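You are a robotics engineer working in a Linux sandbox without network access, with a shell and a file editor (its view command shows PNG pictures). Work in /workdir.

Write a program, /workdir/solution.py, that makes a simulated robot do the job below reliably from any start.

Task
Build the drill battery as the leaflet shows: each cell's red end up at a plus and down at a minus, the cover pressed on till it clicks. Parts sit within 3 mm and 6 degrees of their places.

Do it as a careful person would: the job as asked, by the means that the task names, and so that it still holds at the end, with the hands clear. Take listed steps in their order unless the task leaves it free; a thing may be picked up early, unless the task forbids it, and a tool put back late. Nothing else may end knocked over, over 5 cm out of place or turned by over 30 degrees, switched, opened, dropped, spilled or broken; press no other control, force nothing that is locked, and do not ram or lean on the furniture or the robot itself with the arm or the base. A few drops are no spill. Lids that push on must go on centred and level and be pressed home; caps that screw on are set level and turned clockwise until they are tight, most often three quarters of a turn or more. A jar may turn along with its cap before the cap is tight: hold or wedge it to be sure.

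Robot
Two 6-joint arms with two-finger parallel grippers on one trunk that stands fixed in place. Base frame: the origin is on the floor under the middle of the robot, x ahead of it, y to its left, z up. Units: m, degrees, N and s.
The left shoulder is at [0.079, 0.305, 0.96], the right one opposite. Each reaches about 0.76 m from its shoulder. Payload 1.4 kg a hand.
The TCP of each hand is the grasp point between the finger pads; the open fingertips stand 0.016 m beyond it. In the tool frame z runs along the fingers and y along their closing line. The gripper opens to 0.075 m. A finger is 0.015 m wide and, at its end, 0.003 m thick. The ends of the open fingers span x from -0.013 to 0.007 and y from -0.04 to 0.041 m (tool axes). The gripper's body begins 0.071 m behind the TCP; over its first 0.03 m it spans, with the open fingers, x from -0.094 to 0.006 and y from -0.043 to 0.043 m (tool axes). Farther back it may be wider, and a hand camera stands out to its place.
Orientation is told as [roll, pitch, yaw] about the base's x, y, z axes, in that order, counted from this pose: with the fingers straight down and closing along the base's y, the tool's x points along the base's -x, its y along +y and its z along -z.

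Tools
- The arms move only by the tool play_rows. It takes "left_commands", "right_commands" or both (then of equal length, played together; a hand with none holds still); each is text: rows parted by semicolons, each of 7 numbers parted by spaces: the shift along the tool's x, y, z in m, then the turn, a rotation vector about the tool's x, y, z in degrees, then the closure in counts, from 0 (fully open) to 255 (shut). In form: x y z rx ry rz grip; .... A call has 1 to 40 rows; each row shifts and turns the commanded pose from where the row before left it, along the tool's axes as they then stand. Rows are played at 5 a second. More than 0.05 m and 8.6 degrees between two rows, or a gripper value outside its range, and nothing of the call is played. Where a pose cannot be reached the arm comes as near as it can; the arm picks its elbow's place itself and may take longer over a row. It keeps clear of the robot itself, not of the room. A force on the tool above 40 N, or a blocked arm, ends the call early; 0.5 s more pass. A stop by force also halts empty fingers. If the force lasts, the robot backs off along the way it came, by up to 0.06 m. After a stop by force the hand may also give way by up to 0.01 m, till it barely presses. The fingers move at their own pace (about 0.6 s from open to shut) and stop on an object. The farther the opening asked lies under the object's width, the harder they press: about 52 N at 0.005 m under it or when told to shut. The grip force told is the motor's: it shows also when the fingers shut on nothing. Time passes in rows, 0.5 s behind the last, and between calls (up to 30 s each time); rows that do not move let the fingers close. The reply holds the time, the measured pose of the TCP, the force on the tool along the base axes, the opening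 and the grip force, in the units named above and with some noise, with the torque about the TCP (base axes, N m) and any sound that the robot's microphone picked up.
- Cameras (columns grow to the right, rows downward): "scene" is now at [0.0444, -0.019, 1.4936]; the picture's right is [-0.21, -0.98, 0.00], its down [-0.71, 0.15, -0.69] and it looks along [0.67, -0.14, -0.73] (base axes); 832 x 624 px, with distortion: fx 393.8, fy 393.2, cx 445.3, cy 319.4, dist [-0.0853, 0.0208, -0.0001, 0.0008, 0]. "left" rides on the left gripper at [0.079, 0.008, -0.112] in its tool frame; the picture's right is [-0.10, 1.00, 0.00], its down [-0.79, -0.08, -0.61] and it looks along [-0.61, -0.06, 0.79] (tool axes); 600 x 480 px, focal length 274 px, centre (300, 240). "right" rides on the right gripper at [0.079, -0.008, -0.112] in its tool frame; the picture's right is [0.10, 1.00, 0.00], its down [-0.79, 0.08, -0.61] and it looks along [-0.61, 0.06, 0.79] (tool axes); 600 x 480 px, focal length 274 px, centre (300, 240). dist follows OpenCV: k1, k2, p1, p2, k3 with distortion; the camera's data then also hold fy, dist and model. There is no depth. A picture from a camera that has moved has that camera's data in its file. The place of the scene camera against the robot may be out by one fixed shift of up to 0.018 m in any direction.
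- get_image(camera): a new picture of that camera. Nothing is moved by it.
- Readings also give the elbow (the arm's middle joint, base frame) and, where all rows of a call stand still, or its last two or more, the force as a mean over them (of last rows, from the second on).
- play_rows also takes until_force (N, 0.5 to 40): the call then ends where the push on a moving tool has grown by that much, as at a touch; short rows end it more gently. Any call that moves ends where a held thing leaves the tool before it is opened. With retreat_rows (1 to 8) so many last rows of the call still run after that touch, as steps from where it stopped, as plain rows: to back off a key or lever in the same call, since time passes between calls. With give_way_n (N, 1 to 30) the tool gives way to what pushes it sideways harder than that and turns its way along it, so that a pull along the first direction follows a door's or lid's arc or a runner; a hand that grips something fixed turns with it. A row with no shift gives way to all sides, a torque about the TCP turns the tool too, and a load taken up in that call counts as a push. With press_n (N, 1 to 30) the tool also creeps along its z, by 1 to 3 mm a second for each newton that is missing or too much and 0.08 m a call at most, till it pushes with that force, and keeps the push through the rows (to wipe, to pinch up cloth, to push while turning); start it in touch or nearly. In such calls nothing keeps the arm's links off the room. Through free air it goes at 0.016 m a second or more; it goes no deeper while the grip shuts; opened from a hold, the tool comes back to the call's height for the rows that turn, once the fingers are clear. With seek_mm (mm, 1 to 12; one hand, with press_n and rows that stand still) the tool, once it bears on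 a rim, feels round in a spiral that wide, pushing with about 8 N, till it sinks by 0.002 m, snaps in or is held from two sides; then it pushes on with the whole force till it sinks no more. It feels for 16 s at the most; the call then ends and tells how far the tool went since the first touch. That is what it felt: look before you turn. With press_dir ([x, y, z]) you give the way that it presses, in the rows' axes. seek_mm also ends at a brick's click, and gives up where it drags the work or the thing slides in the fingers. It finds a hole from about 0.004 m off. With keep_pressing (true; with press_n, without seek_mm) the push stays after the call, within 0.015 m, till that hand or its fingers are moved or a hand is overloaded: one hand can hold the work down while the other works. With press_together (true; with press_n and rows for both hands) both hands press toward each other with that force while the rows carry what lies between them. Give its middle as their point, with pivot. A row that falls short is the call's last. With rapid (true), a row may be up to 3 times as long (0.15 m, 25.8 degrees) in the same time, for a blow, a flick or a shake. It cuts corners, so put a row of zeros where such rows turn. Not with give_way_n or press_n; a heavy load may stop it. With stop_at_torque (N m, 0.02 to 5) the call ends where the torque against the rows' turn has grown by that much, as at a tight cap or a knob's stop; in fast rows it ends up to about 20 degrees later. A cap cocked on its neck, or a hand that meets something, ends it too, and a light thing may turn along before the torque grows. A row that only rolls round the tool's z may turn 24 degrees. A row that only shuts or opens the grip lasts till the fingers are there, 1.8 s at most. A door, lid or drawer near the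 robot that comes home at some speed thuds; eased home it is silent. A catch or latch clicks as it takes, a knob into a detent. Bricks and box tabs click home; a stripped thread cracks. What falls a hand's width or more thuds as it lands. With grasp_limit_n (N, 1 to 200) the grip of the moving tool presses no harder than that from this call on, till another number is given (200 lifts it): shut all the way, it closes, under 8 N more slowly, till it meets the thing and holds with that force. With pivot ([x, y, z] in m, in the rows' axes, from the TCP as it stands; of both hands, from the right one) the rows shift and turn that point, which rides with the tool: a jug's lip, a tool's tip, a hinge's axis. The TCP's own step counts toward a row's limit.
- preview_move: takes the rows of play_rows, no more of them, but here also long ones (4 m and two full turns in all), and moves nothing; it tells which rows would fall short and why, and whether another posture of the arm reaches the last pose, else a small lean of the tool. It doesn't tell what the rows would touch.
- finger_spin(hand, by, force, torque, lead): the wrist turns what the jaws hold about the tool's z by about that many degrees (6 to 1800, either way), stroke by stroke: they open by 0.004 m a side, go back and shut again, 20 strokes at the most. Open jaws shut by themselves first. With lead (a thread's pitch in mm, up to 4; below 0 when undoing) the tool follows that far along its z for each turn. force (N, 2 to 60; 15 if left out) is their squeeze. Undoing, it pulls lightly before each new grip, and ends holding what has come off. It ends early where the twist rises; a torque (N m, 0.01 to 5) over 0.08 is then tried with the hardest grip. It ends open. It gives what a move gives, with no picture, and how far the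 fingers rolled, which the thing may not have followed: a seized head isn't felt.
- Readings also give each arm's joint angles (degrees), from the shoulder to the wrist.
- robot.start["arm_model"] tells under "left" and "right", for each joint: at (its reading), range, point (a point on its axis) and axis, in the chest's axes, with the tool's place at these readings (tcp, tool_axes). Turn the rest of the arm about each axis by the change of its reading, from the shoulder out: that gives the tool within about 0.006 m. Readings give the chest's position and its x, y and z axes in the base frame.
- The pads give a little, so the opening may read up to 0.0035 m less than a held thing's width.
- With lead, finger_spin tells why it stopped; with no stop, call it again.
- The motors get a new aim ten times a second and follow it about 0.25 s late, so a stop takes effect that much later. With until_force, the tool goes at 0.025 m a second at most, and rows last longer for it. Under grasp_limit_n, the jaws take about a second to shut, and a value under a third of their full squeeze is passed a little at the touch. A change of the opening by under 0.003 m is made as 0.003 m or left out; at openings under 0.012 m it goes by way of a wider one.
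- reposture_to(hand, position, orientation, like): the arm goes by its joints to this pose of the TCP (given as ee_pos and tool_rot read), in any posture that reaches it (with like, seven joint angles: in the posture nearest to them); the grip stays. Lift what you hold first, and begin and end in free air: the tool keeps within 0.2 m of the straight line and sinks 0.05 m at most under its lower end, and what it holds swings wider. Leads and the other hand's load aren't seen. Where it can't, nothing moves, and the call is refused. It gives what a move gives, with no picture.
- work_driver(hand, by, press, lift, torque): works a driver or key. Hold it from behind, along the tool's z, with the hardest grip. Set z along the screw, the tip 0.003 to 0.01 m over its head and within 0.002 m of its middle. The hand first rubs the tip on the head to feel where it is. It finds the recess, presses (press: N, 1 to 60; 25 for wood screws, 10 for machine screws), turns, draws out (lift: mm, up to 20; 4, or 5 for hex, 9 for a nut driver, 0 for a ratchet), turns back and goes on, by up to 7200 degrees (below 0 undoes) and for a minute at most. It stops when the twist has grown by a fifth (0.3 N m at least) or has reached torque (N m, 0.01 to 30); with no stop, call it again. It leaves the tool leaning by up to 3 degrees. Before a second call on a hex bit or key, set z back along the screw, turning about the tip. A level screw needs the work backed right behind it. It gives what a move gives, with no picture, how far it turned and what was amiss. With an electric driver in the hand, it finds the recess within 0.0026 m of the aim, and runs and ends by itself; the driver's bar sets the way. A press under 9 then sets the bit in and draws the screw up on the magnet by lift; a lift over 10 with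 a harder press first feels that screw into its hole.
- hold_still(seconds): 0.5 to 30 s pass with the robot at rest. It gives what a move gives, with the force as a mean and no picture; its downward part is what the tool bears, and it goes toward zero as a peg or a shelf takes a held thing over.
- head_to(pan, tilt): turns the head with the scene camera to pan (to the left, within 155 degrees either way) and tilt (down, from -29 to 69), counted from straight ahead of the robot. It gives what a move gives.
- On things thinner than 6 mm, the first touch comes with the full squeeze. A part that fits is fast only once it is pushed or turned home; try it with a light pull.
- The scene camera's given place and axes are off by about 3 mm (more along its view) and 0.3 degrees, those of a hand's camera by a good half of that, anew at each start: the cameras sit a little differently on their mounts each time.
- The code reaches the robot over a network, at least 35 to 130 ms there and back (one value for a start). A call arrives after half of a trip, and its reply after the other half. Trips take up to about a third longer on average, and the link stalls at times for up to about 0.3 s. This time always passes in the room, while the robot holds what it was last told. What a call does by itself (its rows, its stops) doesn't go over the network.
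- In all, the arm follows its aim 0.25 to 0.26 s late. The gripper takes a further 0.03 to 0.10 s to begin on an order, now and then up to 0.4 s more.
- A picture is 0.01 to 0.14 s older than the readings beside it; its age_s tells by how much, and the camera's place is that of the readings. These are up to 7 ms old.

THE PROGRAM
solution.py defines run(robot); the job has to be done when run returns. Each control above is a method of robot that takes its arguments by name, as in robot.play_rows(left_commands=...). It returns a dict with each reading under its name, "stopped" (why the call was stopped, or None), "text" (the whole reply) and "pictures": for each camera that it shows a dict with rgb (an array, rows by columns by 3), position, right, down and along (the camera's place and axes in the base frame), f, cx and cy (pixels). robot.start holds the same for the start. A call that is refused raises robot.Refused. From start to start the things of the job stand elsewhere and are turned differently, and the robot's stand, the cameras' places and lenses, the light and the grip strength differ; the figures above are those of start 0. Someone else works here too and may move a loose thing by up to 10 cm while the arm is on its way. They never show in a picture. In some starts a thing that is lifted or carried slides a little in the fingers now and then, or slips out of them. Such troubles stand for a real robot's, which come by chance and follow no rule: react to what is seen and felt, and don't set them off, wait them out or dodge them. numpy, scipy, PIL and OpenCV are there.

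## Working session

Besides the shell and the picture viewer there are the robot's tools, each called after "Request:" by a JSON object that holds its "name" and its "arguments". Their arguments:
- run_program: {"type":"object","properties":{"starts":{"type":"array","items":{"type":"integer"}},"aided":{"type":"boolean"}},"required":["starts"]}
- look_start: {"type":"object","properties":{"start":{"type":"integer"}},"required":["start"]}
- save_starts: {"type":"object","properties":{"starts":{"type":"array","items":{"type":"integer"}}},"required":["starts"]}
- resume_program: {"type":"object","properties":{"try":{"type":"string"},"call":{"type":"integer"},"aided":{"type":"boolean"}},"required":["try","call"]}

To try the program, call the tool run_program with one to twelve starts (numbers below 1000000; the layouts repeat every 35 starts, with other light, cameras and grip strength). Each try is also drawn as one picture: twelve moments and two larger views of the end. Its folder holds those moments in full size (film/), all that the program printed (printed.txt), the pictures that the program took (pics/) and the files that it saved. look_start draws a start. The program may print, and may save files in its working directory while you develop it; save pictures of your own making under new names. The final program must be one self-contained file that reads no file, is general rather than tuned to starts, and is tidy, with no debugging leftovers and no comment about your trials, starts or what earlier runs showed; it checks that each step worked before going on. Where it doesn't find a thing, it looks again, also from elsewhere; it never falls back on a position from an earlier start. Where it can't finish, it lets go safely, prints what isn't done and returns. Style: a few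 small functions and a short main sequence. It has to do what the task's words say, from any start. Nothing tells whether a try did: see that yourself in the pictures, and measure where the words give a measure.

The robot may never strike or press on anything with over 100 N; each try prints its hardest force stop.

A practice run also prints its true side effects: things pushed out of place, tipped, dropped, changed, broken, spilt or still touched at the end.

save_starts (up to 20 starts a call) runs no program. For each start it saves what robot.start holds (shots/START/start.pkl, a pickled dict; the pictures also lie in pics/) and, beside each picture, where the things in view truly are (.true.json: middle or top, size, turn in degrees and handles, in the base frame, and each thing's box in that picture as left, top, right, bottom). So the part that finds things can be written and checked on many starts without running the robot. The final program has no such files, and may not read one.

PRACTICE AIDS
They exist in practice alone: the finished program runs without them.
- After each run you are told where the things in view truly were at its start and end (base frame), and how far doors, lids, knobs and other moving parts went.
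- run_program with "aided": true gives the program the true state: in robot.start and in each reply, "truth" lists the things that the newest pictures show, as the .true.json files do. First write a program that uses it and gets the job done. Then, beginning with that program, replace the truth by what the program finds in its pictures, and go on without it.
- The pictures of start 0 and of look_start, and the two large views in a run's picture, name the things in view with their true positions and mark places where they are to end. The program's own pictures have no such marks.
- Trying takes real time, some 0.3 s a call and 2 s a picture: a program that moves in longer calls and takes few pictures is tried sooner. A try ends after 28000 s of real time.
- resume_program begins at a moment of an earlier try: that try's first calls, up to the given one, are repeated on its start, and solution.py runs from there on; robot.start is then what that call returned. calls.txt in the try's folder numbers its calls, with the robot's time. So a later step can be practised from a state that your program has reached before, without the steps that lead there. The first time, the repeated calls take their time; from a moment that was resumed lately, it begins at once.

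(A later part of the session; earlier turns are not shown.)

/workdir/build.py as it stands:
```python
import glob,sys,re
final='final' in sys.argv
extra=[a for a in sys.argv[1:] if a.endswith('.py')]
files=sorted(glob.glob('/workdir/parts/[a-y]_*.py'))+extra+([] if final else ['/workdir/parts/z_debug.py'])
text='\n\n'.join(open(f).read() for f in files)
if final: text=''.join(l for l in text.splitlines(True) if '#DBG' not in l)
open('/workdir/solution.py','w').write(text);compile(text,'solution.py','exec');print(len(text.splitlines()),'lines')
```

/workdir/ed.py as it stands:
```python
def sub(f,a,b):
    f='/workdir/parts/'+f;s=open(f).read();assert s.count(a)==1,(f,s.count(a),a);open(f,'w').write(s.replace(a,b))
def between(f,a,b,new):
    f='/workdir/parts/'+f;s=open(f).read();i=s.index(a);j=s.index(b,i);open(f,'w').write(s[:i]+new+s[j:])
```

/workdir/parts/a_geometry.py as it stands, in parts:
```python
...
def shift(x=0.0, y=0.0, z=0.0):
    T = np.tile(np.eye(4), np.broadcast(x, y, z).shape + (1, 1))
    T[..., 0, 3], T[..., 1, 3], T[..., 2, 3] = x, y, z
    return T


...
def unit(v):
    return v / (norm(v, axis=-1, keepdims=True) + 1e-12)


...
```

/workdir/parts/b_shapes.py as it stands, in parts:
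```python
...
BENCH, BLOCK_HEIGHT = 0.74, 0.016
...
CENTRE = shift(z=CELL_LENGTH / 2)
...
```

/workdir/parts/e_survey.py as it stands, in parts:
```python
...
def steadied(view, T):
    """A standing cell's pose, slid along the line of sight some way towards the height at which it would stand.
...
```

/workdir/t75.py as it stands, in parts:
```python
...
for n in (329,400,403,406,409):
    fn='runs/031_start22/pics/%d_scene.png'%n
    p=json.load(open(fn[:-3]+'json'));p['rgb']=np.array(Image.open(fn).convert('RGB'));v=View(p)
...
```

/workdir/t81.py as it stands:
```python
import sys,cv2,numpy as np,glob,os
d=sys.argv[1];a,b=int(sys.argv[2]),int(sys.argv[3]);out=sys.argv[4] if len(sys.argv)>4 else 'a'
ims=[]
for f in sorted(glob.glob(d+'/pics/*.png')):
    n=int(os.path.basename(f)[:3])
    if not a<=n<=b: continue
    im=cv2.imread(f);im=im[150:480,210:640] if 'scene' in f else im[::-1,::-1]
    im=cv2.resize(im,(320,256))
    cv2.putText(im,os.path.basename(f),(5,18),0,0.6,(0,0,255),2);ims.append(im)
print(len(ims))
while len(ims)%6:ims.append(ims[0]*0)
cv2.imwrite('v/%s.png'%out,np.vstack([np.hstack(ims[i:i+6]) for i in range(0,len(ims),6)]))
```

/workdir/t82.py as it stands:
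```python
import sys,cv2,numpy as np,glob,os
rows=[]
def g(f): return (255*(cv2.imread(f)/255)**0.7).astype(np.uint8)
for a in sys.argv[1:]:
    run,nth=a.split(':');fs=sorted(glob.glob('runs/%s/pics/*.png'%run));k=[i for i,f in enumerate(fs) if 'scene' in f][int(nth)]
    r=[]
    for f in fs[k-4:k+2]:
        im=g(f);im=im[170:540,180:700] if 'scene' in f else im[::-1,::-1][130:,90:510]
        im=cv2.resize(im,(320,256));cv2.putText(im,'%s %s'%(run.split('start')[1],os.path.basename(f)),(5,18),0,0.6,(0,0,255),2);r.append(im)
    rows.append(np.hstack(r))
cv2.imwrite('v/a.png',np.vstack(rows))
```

```bash
cd /workdir && python - <<'E'
from ed import *
between('e_survey.py','def steadied','def plumbed','''def steadied(view, T):
    """A standing cell's pose, slid along the line of sight some way towards the height at which it would stand.

    Its size in the picture tells its distance only roughly, and it is safer to reach too far than too short.
    """
    ray, over = unit((T @ CENTRE - view.pose)[:3, 3]), T[2, 3] - BENCH - 0.002
    return shift(*0.55 * max(over, -0.002) * ray) @ T if abs(over) < 0.012 else T


''')
E
python build.py final; for d in runs/041_*; do echo $d $(grep -c head_to $d/calls.txt) $(ls $d/pics | grep scene.png | sed 's/_scene.png//' | tr '\n' ' '); done; cat t76.py t77.py
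```

```text
1505 lines
runs/041_start396 3 000 005 024 050
runs/041_start400 2 000 005 024
runs/041_start402 16 000 005 023 049 157 347 370 393 416 431 454 477 500 523 537 560 582
runs/041_start403 3 000 005 025 228
runs/041_start409 4 000 005 024 049 335
runs/041_start410 15 000 005 024 051 317 341 350 374 389 413 436 459 482 496 519 527
runs/041_start411 3 000 005 024 049
runs/041_start413 4 000 005 024 053 381
runs/041_start414 2 000 006 025
runs/041_start417 3 000 005 025 050
import sys,cv2,numpy as np,glob
ims=[];ends=[]
for d in sys.argv[1:]:
    fs=[f for f in sorted(glob.glob(d+'/pics/*.png')) if 'scene' not in f]
    sc=[]
    for f in fs[-45:]:
        im=cv2.imread(f).astype(float)[::-1,::-1][240:,120:480]+8;b,g,r=np.moveaxis(im,2,0)
        m=np.uint8((r>1.7*g)&(r>1.7*b)&(g<1.35*b)&(r>60));gm=((g>1.4*r)&(g>1.2*b)).sum()
        n,_,st,_=cv2.connectedComponentsWithStats(m)
        sc.append(((st[1:,4]>230).sum(),gm))
    sc=np.array(sc);ok=np.flatnonzero((sc[:,0]>=min(5,sc[:,0].max()))&(sc[:,1]>2000))
    k=ok[0] if len(ok) else 0
    # take the last of the first run of such pictures
    run=[i for i in ok if i-k<14];f=fs[-45:][run[-1]] if run else fs[-1]
    for out,ff in ((ims,f),(ends,fs[-1])):
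        im=cv2.imread(ff);im=(255*(im/255)**0.65).astype(np.uint8)[::-1,::-1][180:,110:510].copy()
        cv2.putText(im,d.split('start')[1]+' '+ff.split('/')[-1],(5,18),0,0.6,(0,255,255),2);out.append(im)
for o,n in ((ims,'a'),(ends,'b')):
    while len(o)%4:o.append(o[0]*0)
    cv2.imwrite('v/%s.png'%n,np.vstack([np.hstack(o[i:i+4]) for i in range(0,len(o),4)]))
import sys,cv2,numpy as np,glob
ims=[]
for d in sys.argv[1:]:
    fs=[f for f in sorted(glob.glob(d+'/pics/*.png')) if 'scene' not in f][-30:]
    pick=None
    for f in fs:
        im=cv2.imread(f).astype(float)[::-1,::-1]+8;b,g,r=np.moveaxis(im,2,0)
        o=((r>1.35*g)&(g>1.3*b)&(r>2.1*b))[240:390,200:450].sum();gm=((g>1.4*r)&(g>1.2*b))[330:,150:480].sum()
        if o>3500 and gm>1500: pick=f;break
    im=cv2.imread(pick or fs[0]);im=(255*(im/255)**0.65).astype(np.uint8)[::-1,::-1][240:,130:510].copy()
    cv2.putText(im,d.split('start')[1]+' '+str(pick).split('/')[-1],(5,18),0,0.6,(0,255,255),2);ims.append(im)
while len(ims)%4:ims.append(ims[0]*0)
cv2.imwrite('v/a.png',np.vstack([np.hstack(ims[i:i+4]) for i in range(0,len(ims),4)]))
```

```bash
cd /workdir && python t82.py 041_start402:4 041_start403:3 041_start409:4 041_start413:4
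```

```text
(no output)
```

View /workdir/v/a.png

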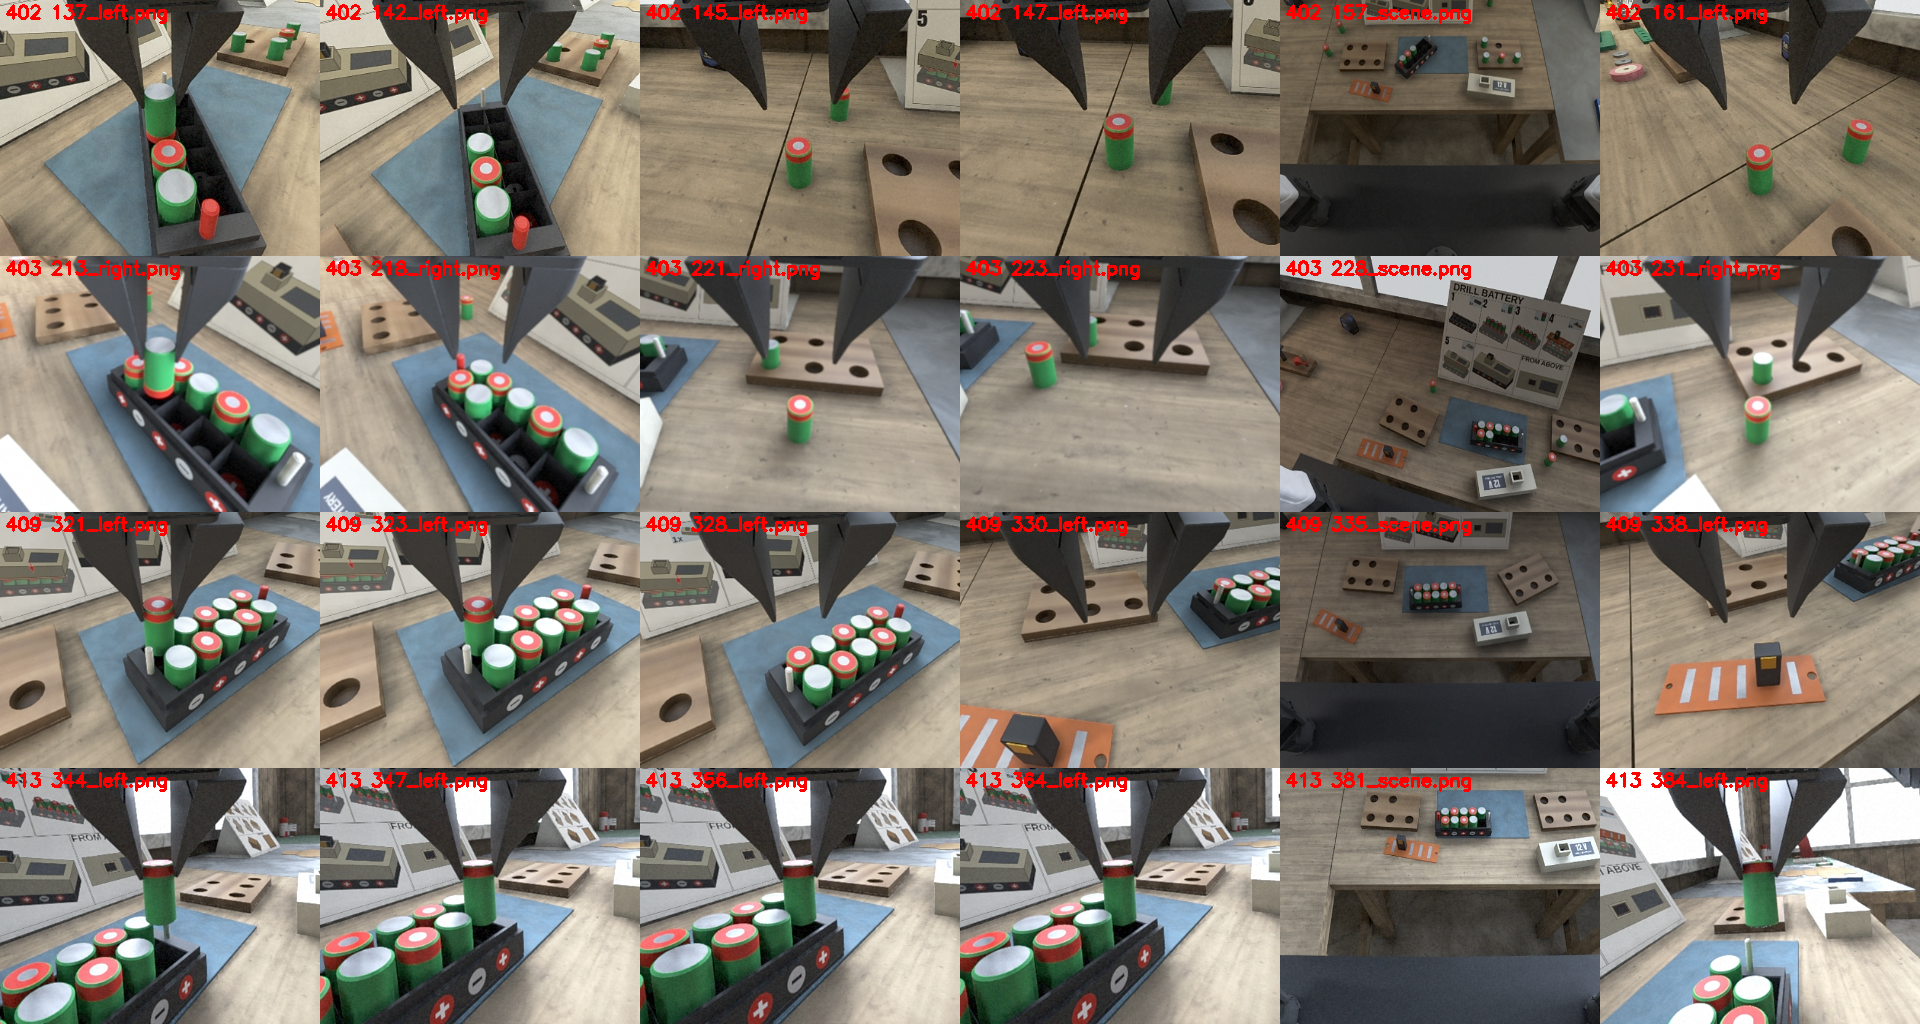

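```bash
cd /workdir && mkdir -p old/v30 && cp parts/*.py old/v30/ && python build.py final && cp solution.py old/v30/solution_final.py
```

```text
1505 lines
```

Request:
{"name": "run_program", "arguments": {"starts": [437,445,448,431,439,424,429,434,420,442]}}

```text
start 437: the program ran to its end; ended at 1023 s after 521 calls; force stops 0; side effects: none; picture: runs/043_start437/film.png
truly, at the start (base frame, m): battery case middle [0.537, 0.025, 0.771], turned -164.0 degrees; battery cell middle [0.398, 0.379, 0.761], turned 107.0 degrees; battery cell middle [0.515, 0.285, 0.765], turned 90.0 degrees; battery cell middle [0.515, 0.23, 0.765], turned 90.0 degrees; battery cell middle [0.559, 0.425, 0.761], turned 179.0 degrees; battery cell middle [0.657, 0.39, 0.761], turned 35.0 degrees; battery cell middle [0.519, -0.154, 0.765], turned 90.0 degrees; battery cell middle [0.519, -0.209, 0.765], turned 90.0 degrees; battery cell middle [0.519, -0.264, 0.765], turned 90.0 degrees; battery cell middle [0.579, -0.154, 0.765], turned 90.0 degrees; battery cell middle [0.778, -0.197, 0.761], turned -113.0 degrees; link board middle [0.42, 0.246, 0.765], turned 77.0 degrees; battery cover middle [0.418, -0.164, 0.77], turned -99.0 degrees; punch box middle [0.33, -0.54, 0.748], turned -4.0 degrees; brown mailer left inner wall middle [0.348, -0.642, 0.741], turned to -0.0 degrees (shut 90.0, open 0.0); brown mailer left wall top middle [0.348, -0.674, 0.741], turned to -0.0 degrees (shut 90.0, open 0.0)
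truly, at the end (base frame, m): battery case middle [0.541, 0.095, 0.771], turned -46.0 degrees; link board middle [0.541, 0.095, 0.815], turned -46.0 degrees; battery cover middle [0.541, 0.095, 0.796], turned -46.0 degrees; punch box middle [0.33, -0.54, 0.748], turned -4.0 degrees; brown mailer left inner wall middle [0.348, -0.642, 0.741], turned to -0.0 degrees (shut 90.0, open 0.0); brown mailer left wall top middle [0.348, -0.674, 0.741], turned to -0.0 degrees (shut 90.0, open 0.0); brown mailer left front ear middle [0.273, -0.719, 0.741], turned to -0.0 degrees (shut 90.0, open 0.0); brown mailer left outer wall middle [0.348, -0.707, 0.741], turned to -0.0 degrees (shut 90.0, open 0.0); brown mailer left back ear middle [0.424, -0.719, 0.741], turned to 0.0 degrees (shut 90.0, open 0.0); brown mailer front wall middle [0.272, -0.815, 0.741], turned to 0.0 degrees (shut 90.0, open 0.0); brown mailer middle [0.348, -0.815, 0.741], turned -90.0 degrees
truly, parts that move: brown mailer left inner wall turns from 90 (shut) to 0 (open) degrees: -0 at the start, -0 to -0 on the way, -0 at the end; brown mailer left wall top turns from 90 (shut) to 0 (open) degrees: -0 at the start, -0 to -0 on the way, -0 at the end; brown mailer left front ear turns from 90 (shut) to 0 (open) degrees: -0 at the start, -0 to -0 on the way, -0 at the end; brown mailer left outer wall turns from 90 (shut) to 0 (open) degrees: -0 at the start, -0 to -0 on the way, -0 at the end; brown mailer left back ear turns from 90 (shut) to 0 (open) degrees: 0 at the start, 0 to 0 on the way, 0 at the end; brown mailer front wall turns from 90 (shut) to 0 (open) degrees: 0 at the start, 0 to 0 on the way, 0 at the end

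start 445: the program ran to its end; ended at 596 s after 372 calls; force stops 0; side effects: none; picture: runs/043_start445/film.png
truly, at the start (base frame, m): battery case middle [0.461, 0.016, 0.77], turned 38.0 degrees; battery cell middle [0.592, 0.396, 0.761], turned 179.0 degrees; battery cell middle [0.525, 0.28, 0.765], turned 90.0 degrees; battery cell middle [0.525, 0.225, 0.765], turned 90.0 degrees; battery cell middle [0.675, 0.31, 0.761], turned 7.0 degrees; battery cell middle [0.651, 0.216, 0.761], turned -134.0 degrees; battery cell middle [0.505, -0.191, 0.765], turned 97.0 degrees; battery cell middle [0.512, -0.245, 0.765], turned 97.0 degrees; battery cell middle [0.52, -0.3, 0.765], turned 97.0 degrees; battery cell middle [0.565, -0.183, 0.765], turned 97.0 degrees; battery cell middle [0.704, -0.213, 0.761], turned 20.0 degrees; link board middle [0.433, 0.264, 0.765], turned -89.0 degrees; battery cover middle [0.415, -0.155, 0.77], turned -87.0 degrees; punch box middle [0.33, -0.54, 0.748], turned -4.0 degrees; brown mailer left inner wall middle [0.348, -0.642, 0.741], turned to -0.0 degrees (shut 90.0, open 0.0); brown mailer left wall top middle [0.348, -0.674, 0.741], turned to -0.0 degrees (shut 90.0, open 0.0)
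truly, at the end (base frame, m): battery case middle [0.515, 0.04, 0.771], turned -75.0 degrees; link board middle [0.515, 0.04, 0.815], turned -75.0 degrees; battery cover middle [0.515, 0.04, 0.796], turned -75.0 degrees; punch box middle [0.33, -0.54, 0.748], turned -4.0 degrees; brown mailer left inner wall middle [0.348, -0.642, 0.741], turned to -0.0 degrees (shut 90.0, open 0.0); brown mailer left wall top middle [0.348, -0.674, 0.741], turned to -0.0 degrees (shut 90.0, open 0.0); brown mailer left front ear middle [0.273, -0.719, 0.741], turned to -0.0 degrees (shut 90.0, open 0.0); brown mailer left outer wall middle [0.348, -0.707, 0.741], turned to -0.0 degrees (shut 90.0, open 0.0); brown mailer left back ear middle [0.424, -0.719, 0.741], turned to 0.0 degrees (shut 90.0, open 0.0); brown mailer front wall middle [0.272, -0.815, 0.741], turned to 0.0 degrees (shut 90.0, open 0.0); brown mailer middle [0.348, -0.815, 0.741], turned -90.0 degrees
truly, parts that move: brown mailer left inner wall turns from 90 (shut) to 0 (open) degrees: -0 at the start, -0 to -0 on the way, -0 at the end; brown mailer left wall top turns from 90 (shut) to 0 (open) degrees: -0 at the start, -0 to -0 on the way, -0 at the end; brown mailer left front ear turns from 90 (shut) to 0 (open) degrees: -0 at the start, -0 to -0 on the way, -0 at the end; brown mailer left outer wall turns from 90 (shut) to 0 (open) degrees: -0 at the start, -0 to -0 on the way, -0 at the end; brown mailer left back ear turns from 90 (shut) to 0 (open) degrees: 0 at the start, 0 to 0 on the way, 0 at the end; brown mailer front wall turns from 90 (shut) to 0 (open) degrees: 0 at the start, 0 to 0 on the way, 0 at the end

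start 448: the program ran to its end; ended at 591 s after 358 calls; force stops 0; side effects: none; picture: runs/043_start448/film.png
truly, at the start (base frame, m): battery case middle [0.566, -0.174, 0.771], turned -29.0 degrees; battery cell middle [0.46, 0.254, 0.761], turned 28.0 degrees; battery cell middle [0.53, 0.147, 0.765], turned 86.0 degrees; battery cell middle [0.526, 0.092, 0.765], turned 86.0 degrees; battery cell middle [0.575, 0.273, 0.761], turned 131.0 degrees; battery cell middle [0.683, 0.152, 0.761], turned -109.0 degrees; battery cell middle [0.527, -0.304, 0.765], turned 95.0 degrees; battery cell middle [0.532, -0.359, 0.765], turned 95.0 degrees; battery cell middle [0.586, -0.299, 0.765], turned 95.0 degrees; battery cell middle [0.661, -0.36, 0.761], turned -180.0 degrees; link board middle [0.447, 0.083, 0.765], turned -100.0 degrees; battery cover middle [0.424, -0.336, 0.77], turned -82.0 degrees; cell block middle [0.561, -0.356, 0.748], turned -85.0 degrees; small grindstone middle [0.49, 0.625, 0.748], turned -90.0 degrees; hand crank middle [0.59, 0.561, 0.79], turned 90.0 degrees; cell block middle [0.56, 0.145, 0.748], turned -94.0 degrees
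truly, at the end (base frame, m): battery case middle [0.513, -0.05, 0.771], turned -91.0 degrees; battery cell middle [0.501, -0.05, 0.768], turned -2.0 degrees; battery cell middle [0.501, -0.074, 0.768], turned 71.0 degrees; battery cell middle [0.501, 0.001, 0.768], turned 161.0 degrees; battery cell middle [0.501, -0.1, 0.768], turned -144.0 degrees; battery cell middle [0.501, -0.024, 0.768], turned 138.0 degrees; link board middle [0.513, -0.05, 0.815], turned -91.0 degrees; battery cover middle [0.513, -0.05, 0.796], turned -91.0 degrees; punch box middle [0.33, -0.69, 0.748], turned -4.0 degrees; small grindstone middle [0.49, 0.625, 0.748], turned -90.0 degrees; brown mailer left inner wall middle [0.348, -0.792, 0.741], turned to -0.0 degrees (shut 90.0, open 0.0); hand crank middle [0.59, 0.561, 0.79], turned 90.0 degrees
truly, parts that move: brown mailer left inner wall turns from 90 (shut) to 0 (open) degrees: -0 at the start, -0 to -0 on the way, -0 at the end

start 431: the program ran to its end; ended at 577 s after 373 calls; force stops 0; side effects: none; picture: runs/043_start431/film.png
truly, at the start (base frame, m): battery case middle [0.573, -0.105, 0.771], turned -177.0 degrees; battery cell middle [0.592, 0.346, 0.761], turned -119.0 degrees; battery cell middle [0.514, 0.225, 0.765], turned 88.0 degrees; battery cell middle [0.513, 0.171, 0.765], turned 88.0 degrees; battery cell middle [0.576, 0.278, 0.765], turned 88.0 degrees; battery cell middle [0.652, 0.175, 0.761], turned 76.0 degrees; battery cell middle [0.529, -0.247, 0.765], turned 77.0 degrees; battery cell middle [0.516, -0.3, 0.765], turned 77.0 degrees; battery cell middle [0.504, -0.354, 0.765], turned 77.0 degrees; battery cell middle [0.587, -0.26, 0.765], turned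 77.0 degrees; battery cell middle [0.696, -0.29, 0.761], turned -51.0 degrees; link board middle [0.427, 0.22, 0.765], turned -95.0 degrees; battery cover middle [0.406, -0.147, 0.77], turned 99.0 degrees; punch box middle [0.33, -0.59, 0.748], turned -4.0 degrees; brown mailer left inner wall middle [0.348, -0.692, 0.741], turned to -0.0 degrees (shut 90.0, open 0.0); brown mailer left wall top middle [0.348, -0.724, 0.741], turned to -0.0 degrees (shut 90.0, open 0.0)
truly, at the end (base frame, m): battery case middle [0.516, -0.045, 0.771], turned 108.0 degrees; battery cell middle [0.527, -0.041, 0.768], turned -147.0 degrees; battery cell middle [0.488, -0.001, 0.768], turned 34.0 degrees; battery cell middle [0.519, -0.017, 0.768], turned 76.0 degrees; battery cell middle [0.496, -0.024, 0.768], turned 11.0 degrees; battery cell middle [0.512, 0.007, 0.768], turned 64.0 degrees; battery cell middle [0.504, -0.048, 0.768], turned 172.0 degrees; battery cell middle [0.511, -0.072, 0.768], turned 166.0 degrees; battery cell middle [0.519, -0.096, 0.768], turned 65.0 degrees; battery cell middle [0.535, -0.065, 0.768], turned 66.0 degrees; battery cell middle [0.543, -0.089, 0.768], turned -1.0 degrees; link board middle [0.515, -0.045, 0.815], turned 108.0 degrees; battery cover middle [0.516, -0.045, 0.796], turned 108.0 degrees; punch box middle [0.33, -0.59, 0.748], turned -4.0 degrees; brown mailer left inner wall middle [0.348, -0.692, 0.741], turned to -0.0 degrees (shut 90.0, open 0.0); brown mailer left wall top middle [0.348, -0.724, 0.741], turned to -0.0 degrees (shut 90.0, open 0.0)
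truly, parts that move: brown mailer left inner wall turns from 90 (shut) to 0 (open) degrees: -0 at the start, -0 to -0 on the way, -0 at the end; brown mailer left wall top turns from 90 (shut) to 0 (open) degrees: -0 at the start, -0 to -0 on the way, -0 at the end; brown mailer left outer wall turns from 90 (shut) to 0 (open) degrees: -0 at the start, -0 to -0 on the way, -0 at the end; brown mailer left front ear turns from 90 (shut) to 0 (open) degrees: -0 at the start, -0 to -0 on the way, -0 at the end; brown mailer left back ear turns from 90 (shut) to 0 (open) degrees: 0 at the start, 0 to 0 on the way, 0 at the end

start 439: the program ran to its end; ended at 784 s after 424 calls; force stops 0; side effects: none; picture: runs/043_start439/film.png
truly, at the start (base frame, m): battery case middle [0.541, -0.088, 0.771], turned 78.0 degrees; battery cell middle [0.486, 0.224, 0.761], turned -56.0 degrees; battery cell middle [0.475, 0.13, 0.765], turned 90.0 degrees; battery cell middle [0.475, 0.075, 0.765], turned 90.0 degrees; battery cell middle [0.685, 0.156, 0.761], turned 39.0 degrees; battery cell middle [0.67, 0.101, 0.761], turned -108.0 degrees; battery cell middle [0.477, -0.297, 0.765], turned 91.0 degrees; battery cell middle [0.438, -0.369, 0.761], turned 146.0 degrees; battery cell middle [0.479, -0.407, 0.765], turned 91.0 degrees; battery cell middle [0.537, -0.296, 0.765], turned 91.0 degrees; link board middle [0.379, -0.021, 0.765], turned 71.0 degrees; battery cover middle [0.367, -0.328, 0.77], turned -95.0 degrees; small grindstone middle [0.44, 0.625, 0.748], turned -90.0 degrees; cell block middle [0.508, -0.352, 0.748], turned -89.0 degrees; tool rest middle [0.54, 0.642, 0.786], turned -90.0 degrees; cell block middle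 [0.505, 0.13, 0.748], turned -90.0 degrees
truly, at the end (base frame, m): battery case middle [0.484, -0.171, 0.771], turned 29.0 degrees; battery cell middle [0.499, -0.148, 0.768], turned -72.0 degrees; battery cell middle [0.512, -0.17, 0.768], turned 26.0 degrees; battery cell middle [0.468, -0.194, 0.768], turned 29.0 degrees; battery cell middle [0.446, -0.206, 0.768], turned 12.0 degrees; battery cell middle [0.49, -0.182, 0.768], turned -156.0 degrees; battery cell middle [0.434, -0.184, 0.768], turned 156.0 degrees; battery cell middle [0.534, -0.158, 0.768], turned -72.0 degrees; battery cell middle [0.478, -0.161, 0.768], turned 105.0 degrees; battery cell middle [0.522, -0.137, 0.768], turned 59.0 degrees; battery cell middle [0.457, -0.173, 0.768], turned -95.0 degrees; link board middle [0.484, -0.171, 0.815], turned 29.0 degrees; battery cover middle [0.484, -0.171, 0.796], turned 29.0 degrees; punch box middle [0.28, -0.69, 0.748], turned -4.0 degrees; small grindstone middle [0.44, 0.625, 0.748], turned -90.0 degrees; brown mailer left inner wall middle [0.298, -0.792, 0.741], turned to -0.0 degrees (shut 90.0, open 0.0)
truly, parts that move: brown mailer left inner wall turns from 90 (shut) to 0 (open) degrees: -0 at the start, -0 to -0 on the way, -0 at the end

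start 424: the program ran to its end; ended at 604 s after 362 calls; force stops 0; side effects: none; picture: runs/043_start424/film.png
truly, at the start (base frame, m): battery case middle [0.431, -0.091, 0.771], turned -26.0 degrees; battery cell middle [0.449, 0.267, 0.761], turned 51.0 degrees; battery cell middle [0.467, 0.15, 0.765], turned 93.0 degrees; battery cell middle [0.47, 0.095, 0.765], turned 93.0 degrees; battery cell middle [0.626, 0.243, 0.761], turned 130.0 degrees; battery cell middle [0.676, 0.195, 0.761], turned 67.0 degrees; battery cell middle [0.499, -0.339, 0.765], turned 85.0 degrees; battery cell middle [0.494, -0.393, 0.765], turned 85.0 degrees; battery cell middle [0.489, -0.448, 0.765], turned 85.0 degrees; battery cell middle [0.559, -0.344, 0.765], turned 85.0 degrees; link board middle [0.354, 0.186, 0.765], turned 109.0 degrees; battery cover middle [0.374, -0.28, 0.77], turned -96.0 degrees; cell block middle [0.524, -0.396, 0.748], turned -95.0 degrees; small grindstone middle [0.44, 0.625, 0.748], turned -90.0 degrees; cell block middle [0.497, 0.151, 0.748], turned -87.0 degrees; tool rest middle [0.54, 0.642, 0.786], turned -90.0 degrees
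truly, at the end (base frame, m): battery case middle [0.429, -0.091, 0.771], turned -27.0 degrees; battery cell middle [0.412, -0.069, 0.768], turned 26.0 degrees; battery cell middle [0.39, -0.057, 0.767], turned 119.0 degrees; battery cell middle [0.456, -0.091, 0.769], turned 71.0 degrees; battery cell middle [0.434, -0.08, 0.769], turned 78.0 degrees; battery cell middle [0.479, -0.102, 0.77], turned 40.0 degrees; link board middle [0.427, -0.091, 0.815], turned -27.0 degrees; battery cover middle [0.428, -0.091, 0.796], turned -27.0 degrees; punch box middle [0.28, -0.69, 0.748], turned -4.0 degrees; small grindstone middle [0.44, 0.625, 0.748], turned -90.0 degrees; hand crank middle [0.54, 0.561, 0.79], turned 90.0 degrees; brown mailer left inner wall middle [0.298, -0.792, 0.741], turned to -0.0 degrees (shut 90.0, open 0.0); cell block middle [0.522, -0.396, 0.748], turned -95.0 degrees; tool rest middle [0.54, 0.642, 0.786], turned -90.0 degrees; brown mailer left wall top middle [0.298, -0.824, 0.741], turned to -0.0 degrees (shut 90.0, open 0.0); spacer pillar middle [0.54, 0.695, 0.79], turned -90.0 degrees
truly, parts that move: brown mailer left inner wall turns from 90 (shut) to 0 (open) degrees: -0 at the start, -0 to -0 on the way, -0 at the end; brown mailer left wall top turns from 90 (shut) to 0 (open) degrees: -0 at the start, -0 to -0 on the way, -0 at the end

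start 429: the program ran to its end; ended at 586 s after 371 calls; force stops 0; side effects: none; picture: runs/043_start429/film.png
truly, at the start (base frame, m): battery case middle [0.508, 0.038, 0.771], turned 50.0 degrees; battery cell middle [0.474, 0.33, 0.765], turned 87.0 degrees; battery cell middle [0.472, 0.275, 0.765], turned 87.0 degrees; battery cell middle [0.469, 0.22, 0.765], turned 87.0 degrees; battery cell middle [0.57, 0.302, 0.761], turned -36.0 degrees; battery cell middle [0.625, 0.235, 0.761], turned 25.0 degrees; battery cell middle [0.475, -0.155, 0.765], turned 90.0 degrees; battery cell middle [0.475, -0.21, 0.765], turned 90.0 degrees; battery cell middle [0.475, -0.265, 0.765], turned 90.0 degrees; battery cell middle [0.535, -0.155, 0.765], turned 90.0 degrees; battery cell middle [0.598, -0.238, 0.761], turned -12.0 degrees; link board middle [0.373, 0.295, 0.765], turned 94.0 degrees; battery cover middle [0.362, -0.103, 0.77], turned -90.0 degrees; cell block middle [0.505, -0.21, 0.748], turned -90.0 degrees; cell block middle [0.502, 0.274, 0.748], turned -93.0 degrees; punch box middle [0.28, -0.54, 0.748], turned -4.0 degrees
truly, at the end (base frame, m): battery case middle [0.49, 0.037, 0.771], turned -29.0 degrees; battery cell middle [0.474, 0.06, 0.768], turned 59.0 degrees; battery cell middle [0.496, 0.048, 0.768], turned 60.0 degrees; battery cell middle [0.452, 0.073, 0.768], turned 97.0 degrees; battery cell middle [0.518, 0.036, 0.768], turned -66.0 degrees; battery cell middle [0.539, 0.024, 0.768], turned 94.0 degrees; link board middle [0.49, 0.037, 0.815], turned -29.0 degrees; battery cover middle [0.49, 0.037, 0.796], turned -29.0 degrees; punch box middle [0.28, -0.54, 0.748], turned -4.0 degrees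; brown mailer left inner wall middle [0.298, -0.642, 0.741], turned to -0.0 degrees (shut 90.0, open 0.0); brown mailer left wall top middle [0.298, -0.674, 0.741], turned to -0.0 degrees (shut 90.0, open 0.0); brown mailer left front ear middle [0.223, -0.72, 0.741], turned to -0.0 degrees (shut 90.0, open 0.0); brown mailer left outer wall middle [0.298, -0.707, 0.741], turned to -0.0 degrees (shut 90.0, open 0.0); brown mailer left back ear middle [0.373, -0.72, 0.741], turned to 0.0 degrees (shut 90.0, open 0.0); brown mailer front wall middle [0.221, -0.815, 0.741], turned to 0.0 degrees (shut 90.0, open 0.0); brown mailer left lid wing middle [0.45, -0.727, 0.741], turned to 0.0 degrees (shut 90.0, open 0.0)
truly, parts that move: brown mailer left front ear turns from 90 (shut) to 0 (open) degrees: -0 at the start, -0 to -0 on the way, -0 at the end; brown mailer front wall turns from 90 (shut) to 0 (open) degrees: 0 at the start, 0 to 0 on the way, 0 at the end; brown mailer left inner wall turns from 90 (shut) to 0 (open) degrees: -0 at the start, -0 to -0 on the way, -0 at the end; brown mailer left wall top turns from 90 (shut) to 0 (open) degrees: -0 at the start, -0 to -0 on the way, -0 at the end; brown mailer left outer wall turns from 90 (shut) to 0 (open) degrees: -0 at the start, -0 to -0 on the way, -0 at the end; brown mailer left back ear turns from 90 (shut) to 0 (open) degrees: 0 at the start, 0 to 0 on the way, 0 at the end; brown mailer left lid wing turns from 90 (shut) to 0 (open) degrees: 0 at the start, 0 to 0 on the way, 0 at the end

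start 434: the program ran to its end; ended at 644 s after 363 calls; force stops 0; side effects: none; picture: runs/043_start434/film.png
truly, at the start (base frame, m): battery case middle [0.433, -0.066, 0.771], turned -118.0 degrees; battery cell middle [0.291, 0.1, 0.761], turned -24.0 degrees; battery cell middle [0.375, 0.13, 0.765], turned 90.0 degrees; battery cell middle [0.375, 0.075, 0.765], turned 90.0 degrees; battery cell middle [0.328, 0.249, 0.761], turned 71.0 degrees; battery cell middle [0.651, 0.094, 0.761], turned -45.0 degrees; battery cell middle [0.367, -0.351, 0.765], turned 93.0 degrees; battery cell middle [0.37, -0.406, 0.765], turned 93.0 degrees; battery cell middle [0.373, -0.461, 0.765], turned 93.0 degrees; battery cell middle [0.427, -0.348, 0.765], turned 93.0 degrees; battery cell middle [0.488, -0.312, 0.761], turned -7.0 degrees; link board middle [0.283, -0.146, 0.765], turned -75.0 degrees; battery cover middle [0.274, -0.349, 0.77], turned -93.0 degrees; cell block middle [0.405, 0.13, 0.748], turned -90.0 degrees; cell block middle [0.4, -0.404, 0.748], turned -87.0 degrees; leaflet middle [0.627, -0.16, 0.873], turned -90.0 degrees
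truly, at the end (base frame, m): battery case middle [0.366, -0.118, 0.771], turned -73.0 degrees; battery cell middle [0.37, -0.09, 0.768], turned -51.0 degrees; battery cell middle [0.363, -0.066, 0.768], turned 59.0 degrees; battery cell middle [0.361, -0.146, 0.768], turned 92.0 degrees; battery cell middle [0.353, -0.121, 0.768], turned 41.0 degrees; battery cell middle [0.369, -0.169, 0.768], turned -105.0 degrees; battery cell middle [0.378, -0.114, 0.768], turned -148.0 degrees; battery cell middle [0.385, -0.138, 0.768], turned -164.0 degrees; battery cell middle [0.392, -0.162, 0.768], turned -135.0 degrees; battery cell middle [0.347, -0.098, 0.768], turned 164.0 degrees; battery cell middle [0.339, -0.074, 0.768], turned 38.0 degrees; link board middle [0.365, -0.117, 0.815], turned -73.0 degrees; battery cover middle [0.366, -0.118, 0.796], turned -73.0 degrees; small grindstone middle [0.34, 0.625, 0.748], turned -90.0 degrees; cell block middle [0.399, -0.404, 0.748], turned -87.0 degrees; punch box middle [0.18, -0.69, 0.748], turned -4.0 degrees

start 420: the program ran to its end; ended at 584 s after 375 calls; force stops 0; side effects: none; picture: runs/043_start420/film.png
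truly, at the start (base frame, m): battery case middle [0.506, -0.099, 0.771], turned 85.0 degrees; battery cell middle [0.534, 0.181, 0.765], turned 86.0 degrees; battery cell middle [0.53, 0.126, 0.765], turned 86.0 degrees; battery cell middle [0.527, 0.071, 0.765], turned 86.0 degrees; battery cell middle [0.53, 0.261, 0.761], turned -23.0 degrees; battery cell middle [0.656, 0.057, 0.761], turned 54.0 degrees; battery cell middle [0.555, -0.353, 0.765], turned 99.0 degrees; battery cell middle [0.563, -0.407, 0.765], turned 99.0 degrees; battery cell middle [0.615, -0.343, 0.765], turned 99.0 degrees; battery cell middle [0.623, -0.398, 0.765], turned 99.0 degrees; link board middle [0.425, 0.192, 0.765], turned 65.0 degrees; battery cover middle [0.451, -0.348, 0.77], turned 85.0 degrees; small grindstone middle [0.49, 0.625, 0.748], turned -90.0 degrees; hand crank middle [0.59, 0.561, 0.79], turned 90.0 degrees; cell block middle [0.56, 0.124, 0.748], turned -94.0 degrees; cell block middle [0.593, -0.402, 0.748], turned -81.0 degrees
truly, at the end (base frame, m): battery case middle [0.507, -0.1, 0.771], turned 85.0 degrees; battery cell middle [0.489, -0.149, 0.768], turned 53.0 degrees; battery cell middle [0.492, -0.123, 0.768], turned -178.0 degrees; battery cell middle [0.495, -0.099, 0.768], turned -160.0 degrees; battery cell middle [0.499, -0.048, 0.768], turned 155.0 degrees; battery cell middle [0.497, -0.074, 0.768], turned 170.0 degrees; link board middle [0.507, -0.099, 0.815], turned 84.0 degrees; battery cover middle [0.507, -0.1, 0.796], turned 85.0 degrees; punch box middle [0.33, -0.69, 0.748], turned -4.0 degrees; small grindstone middle [0.49, 0.625, 0.748], turned -90.0 degrees; brown mailer left inner wall middle [0.348, -0.792, 0.741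], turned to -0.0 degrees (shut 90.0, open 0.0); hand crank middle [0.59, 0.561, 0.79], turned 90.0 degrees; brown mailer left wall top middle [0.348, -0.824, 0.741], turned to -0.0 degrees (shut 90.0, open 0.0)
truly, parts that move: brown mailer left inner wall turns from 90 (shut) to 0 (open) degrees: -0 at the start, -0 to -0 on the way, -0 at the end; brown mailer left wall top turns from 90 (shut) to 0 (open) degrees: -0 at the start, -0 to -0 on the way, -0 at the end

start 442: the program ran to its end; ended at 685 s after 403 calls; force stops 0; side effects: none; picture: runs/043_start442/film.png
truly, at the start (base frame, m): battery case middle [0.427, -0.039, 0.771], turned -136.0 degrees; battery cell middle [0.495, 0.309, 0.761], turned -43.0 degrees; battery cell middle [0.425, 0.18, 0.765], turned 90.0 degrees; battery cell middle [0.425, 0.125, 0.765], turned 90.0 degrees; battery cell middle [0.677, 0.193, 0.761], turned -18.0 degrees; battery cell middle [0.558, 0.143, 0.761], turned -12.0 degrees; battery cell middle [0.392, -0.305, 0.765], turned 94.0 degrees; battery cell middle [0.396, -0.36, 0.765], turned 94.0 degrees; battery cell middle [0.4, -0.414, 0.765], turned 94.0 degrees; battery cell middle [0.452, -0.301, 0.765], turned 94.0 degrees; battery cell middle [0.528, -0.306, 0.761], turned 100.0 degrees; link board middle [0.344, 0.195, 0.765], turned -90.0 degrees; battery cover middle [0.308, -0.283, 0.77], turned -82.0 degrees; cell block middle [0.426, -0.358, 0.748], turned -86.0 degrees; cell block middle [0.455, 0.18, 0.748], turned -90.0 degrees; hand crank middle [0.49, 0.611, 0.79], turned 90.0 degrees
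truly, at the end (base frame, m): battery case middle [0.416, -0.071, 0.771], turned -88.0 degrees; battery cell middle [0.405, -0.121, 0.768], turned -17.0 degrees; battery cell middle [0.403, -0.071, 0.768], turned -53.0 degrees; battery cell middle [0.405, -0.096, 0.768], turned 142.0 degrees; battery cell middle [0.403, -0.046, 0.768], turned 141.0 degrees; battery cell middle [0.402, -0.021, 0.768], turned 146.0 degrees; link board middle [0.416, -0.071, 0.815], turned -88.0 degrees; battery cover middle [0.416, -0.071, 0.796], turned -88.0 degrees; punch box middle [0.23, -0.64, 0.748], turned -4.0 degrees; cell block middle [0.425, -0.358, 0.748], turned -86.0 degrees; small grindstone middle [0.39, 0.675, 0.748], turned -90.0 degrees; brown mailer left inner wall middle [0.248, -0.742, 0.741], turned to -0.0 degrees (shut 90.0, open 0.0); hand crank middle [0.49, 0.611, 0.79], turned 90.0 degrees; brown mailer left wall top middle [0.248, -0.774, 0.741], turned to -0.0 degrees (shut 90.0, open 0.0); tool rest middle [0.49, 0.692, 0.786], turned -90.0 degrees; brown mailer left outer wall middle [0.248, -0.807, 0.741], turned to -0.0 degrees (shut 90.0, open 0.0)
truly, parts that move: brown mailer left inner wall turns from 90 (shut) to 0 (open) degrees: -0 at the start, -0 to -0 on the way, -0 at the end; brown mailer left wall top turns from 90 (shut) to 0 (open) degrees: -0 at the start, -0 to -0 on the way, -0 at the end; brown mailer left outer wall turns from 90 (shut) to 0 (open) degrees: -0 at the start, -0 to -0 on the way, -0 at the end
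```

```bash
cd /workdir; for d in runs/043_*; do echo $d printed=$(wc -c < $d/printed.txt) $(grep -c head_to $d/calls.txt) $(ls $d/pics | grep scene.png | sed 's/_scene.png//' | tr '\n' ' '); done; python t76.py runs/043* && python t77.py runs/043*
```

```text
runs/043_start420 printed=0 3 000 005 024 349
runs/043_start424 printed=0 2 000 005 024
runs/043_start429 printed=0 3 000 005 024 049
runs/043_start431 printed=0 3 000 005 024 048
runs/043_start434 printed=0 3 000 006 025 050
runs/043_start437 printed=0 15 000 005 024 049 121 370 378 394 431 433 435 437 452 454 456 458
runs/043_start439 printed=0 6 000 005 024 049 093 212 365
runs/043_start442 printed=0 4 000 005 024 049 354
runs/043_start445 printed=0 3 000 005 024 049
runs/043_start448 printed=0 3 000 005 024 049
```

View /workdir/v/a.png

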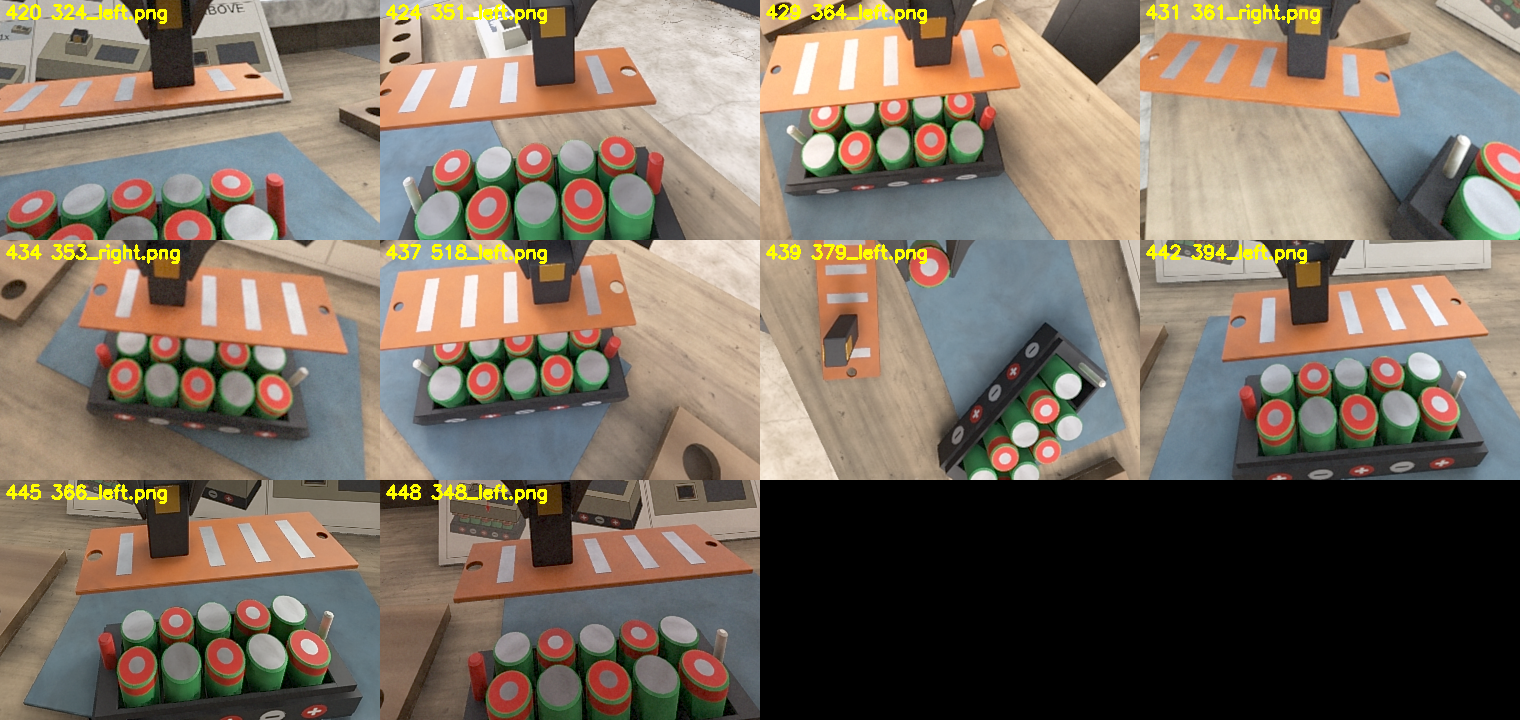

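View /workdir/v/b.png

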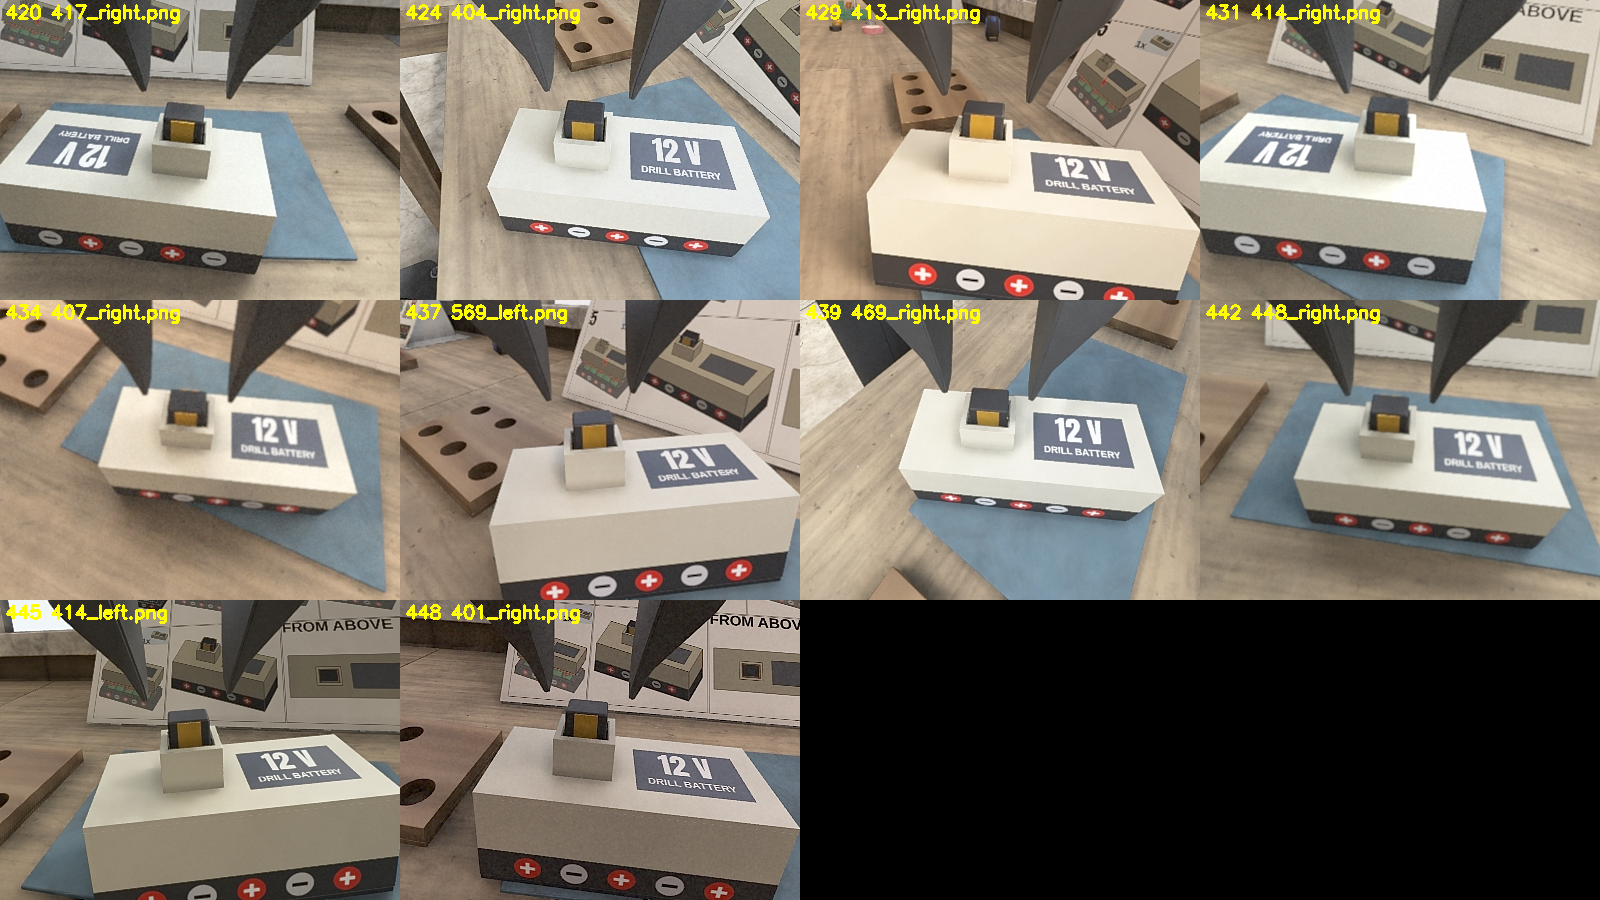

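```bash
cd /workdir && python t81.py runs/043_start437 345 475 b && python t82.py 043_start437:4 043_start439:4 043_start439:5 043_start439:6 043_start442:4 043_start420:3
```

```text
37
```

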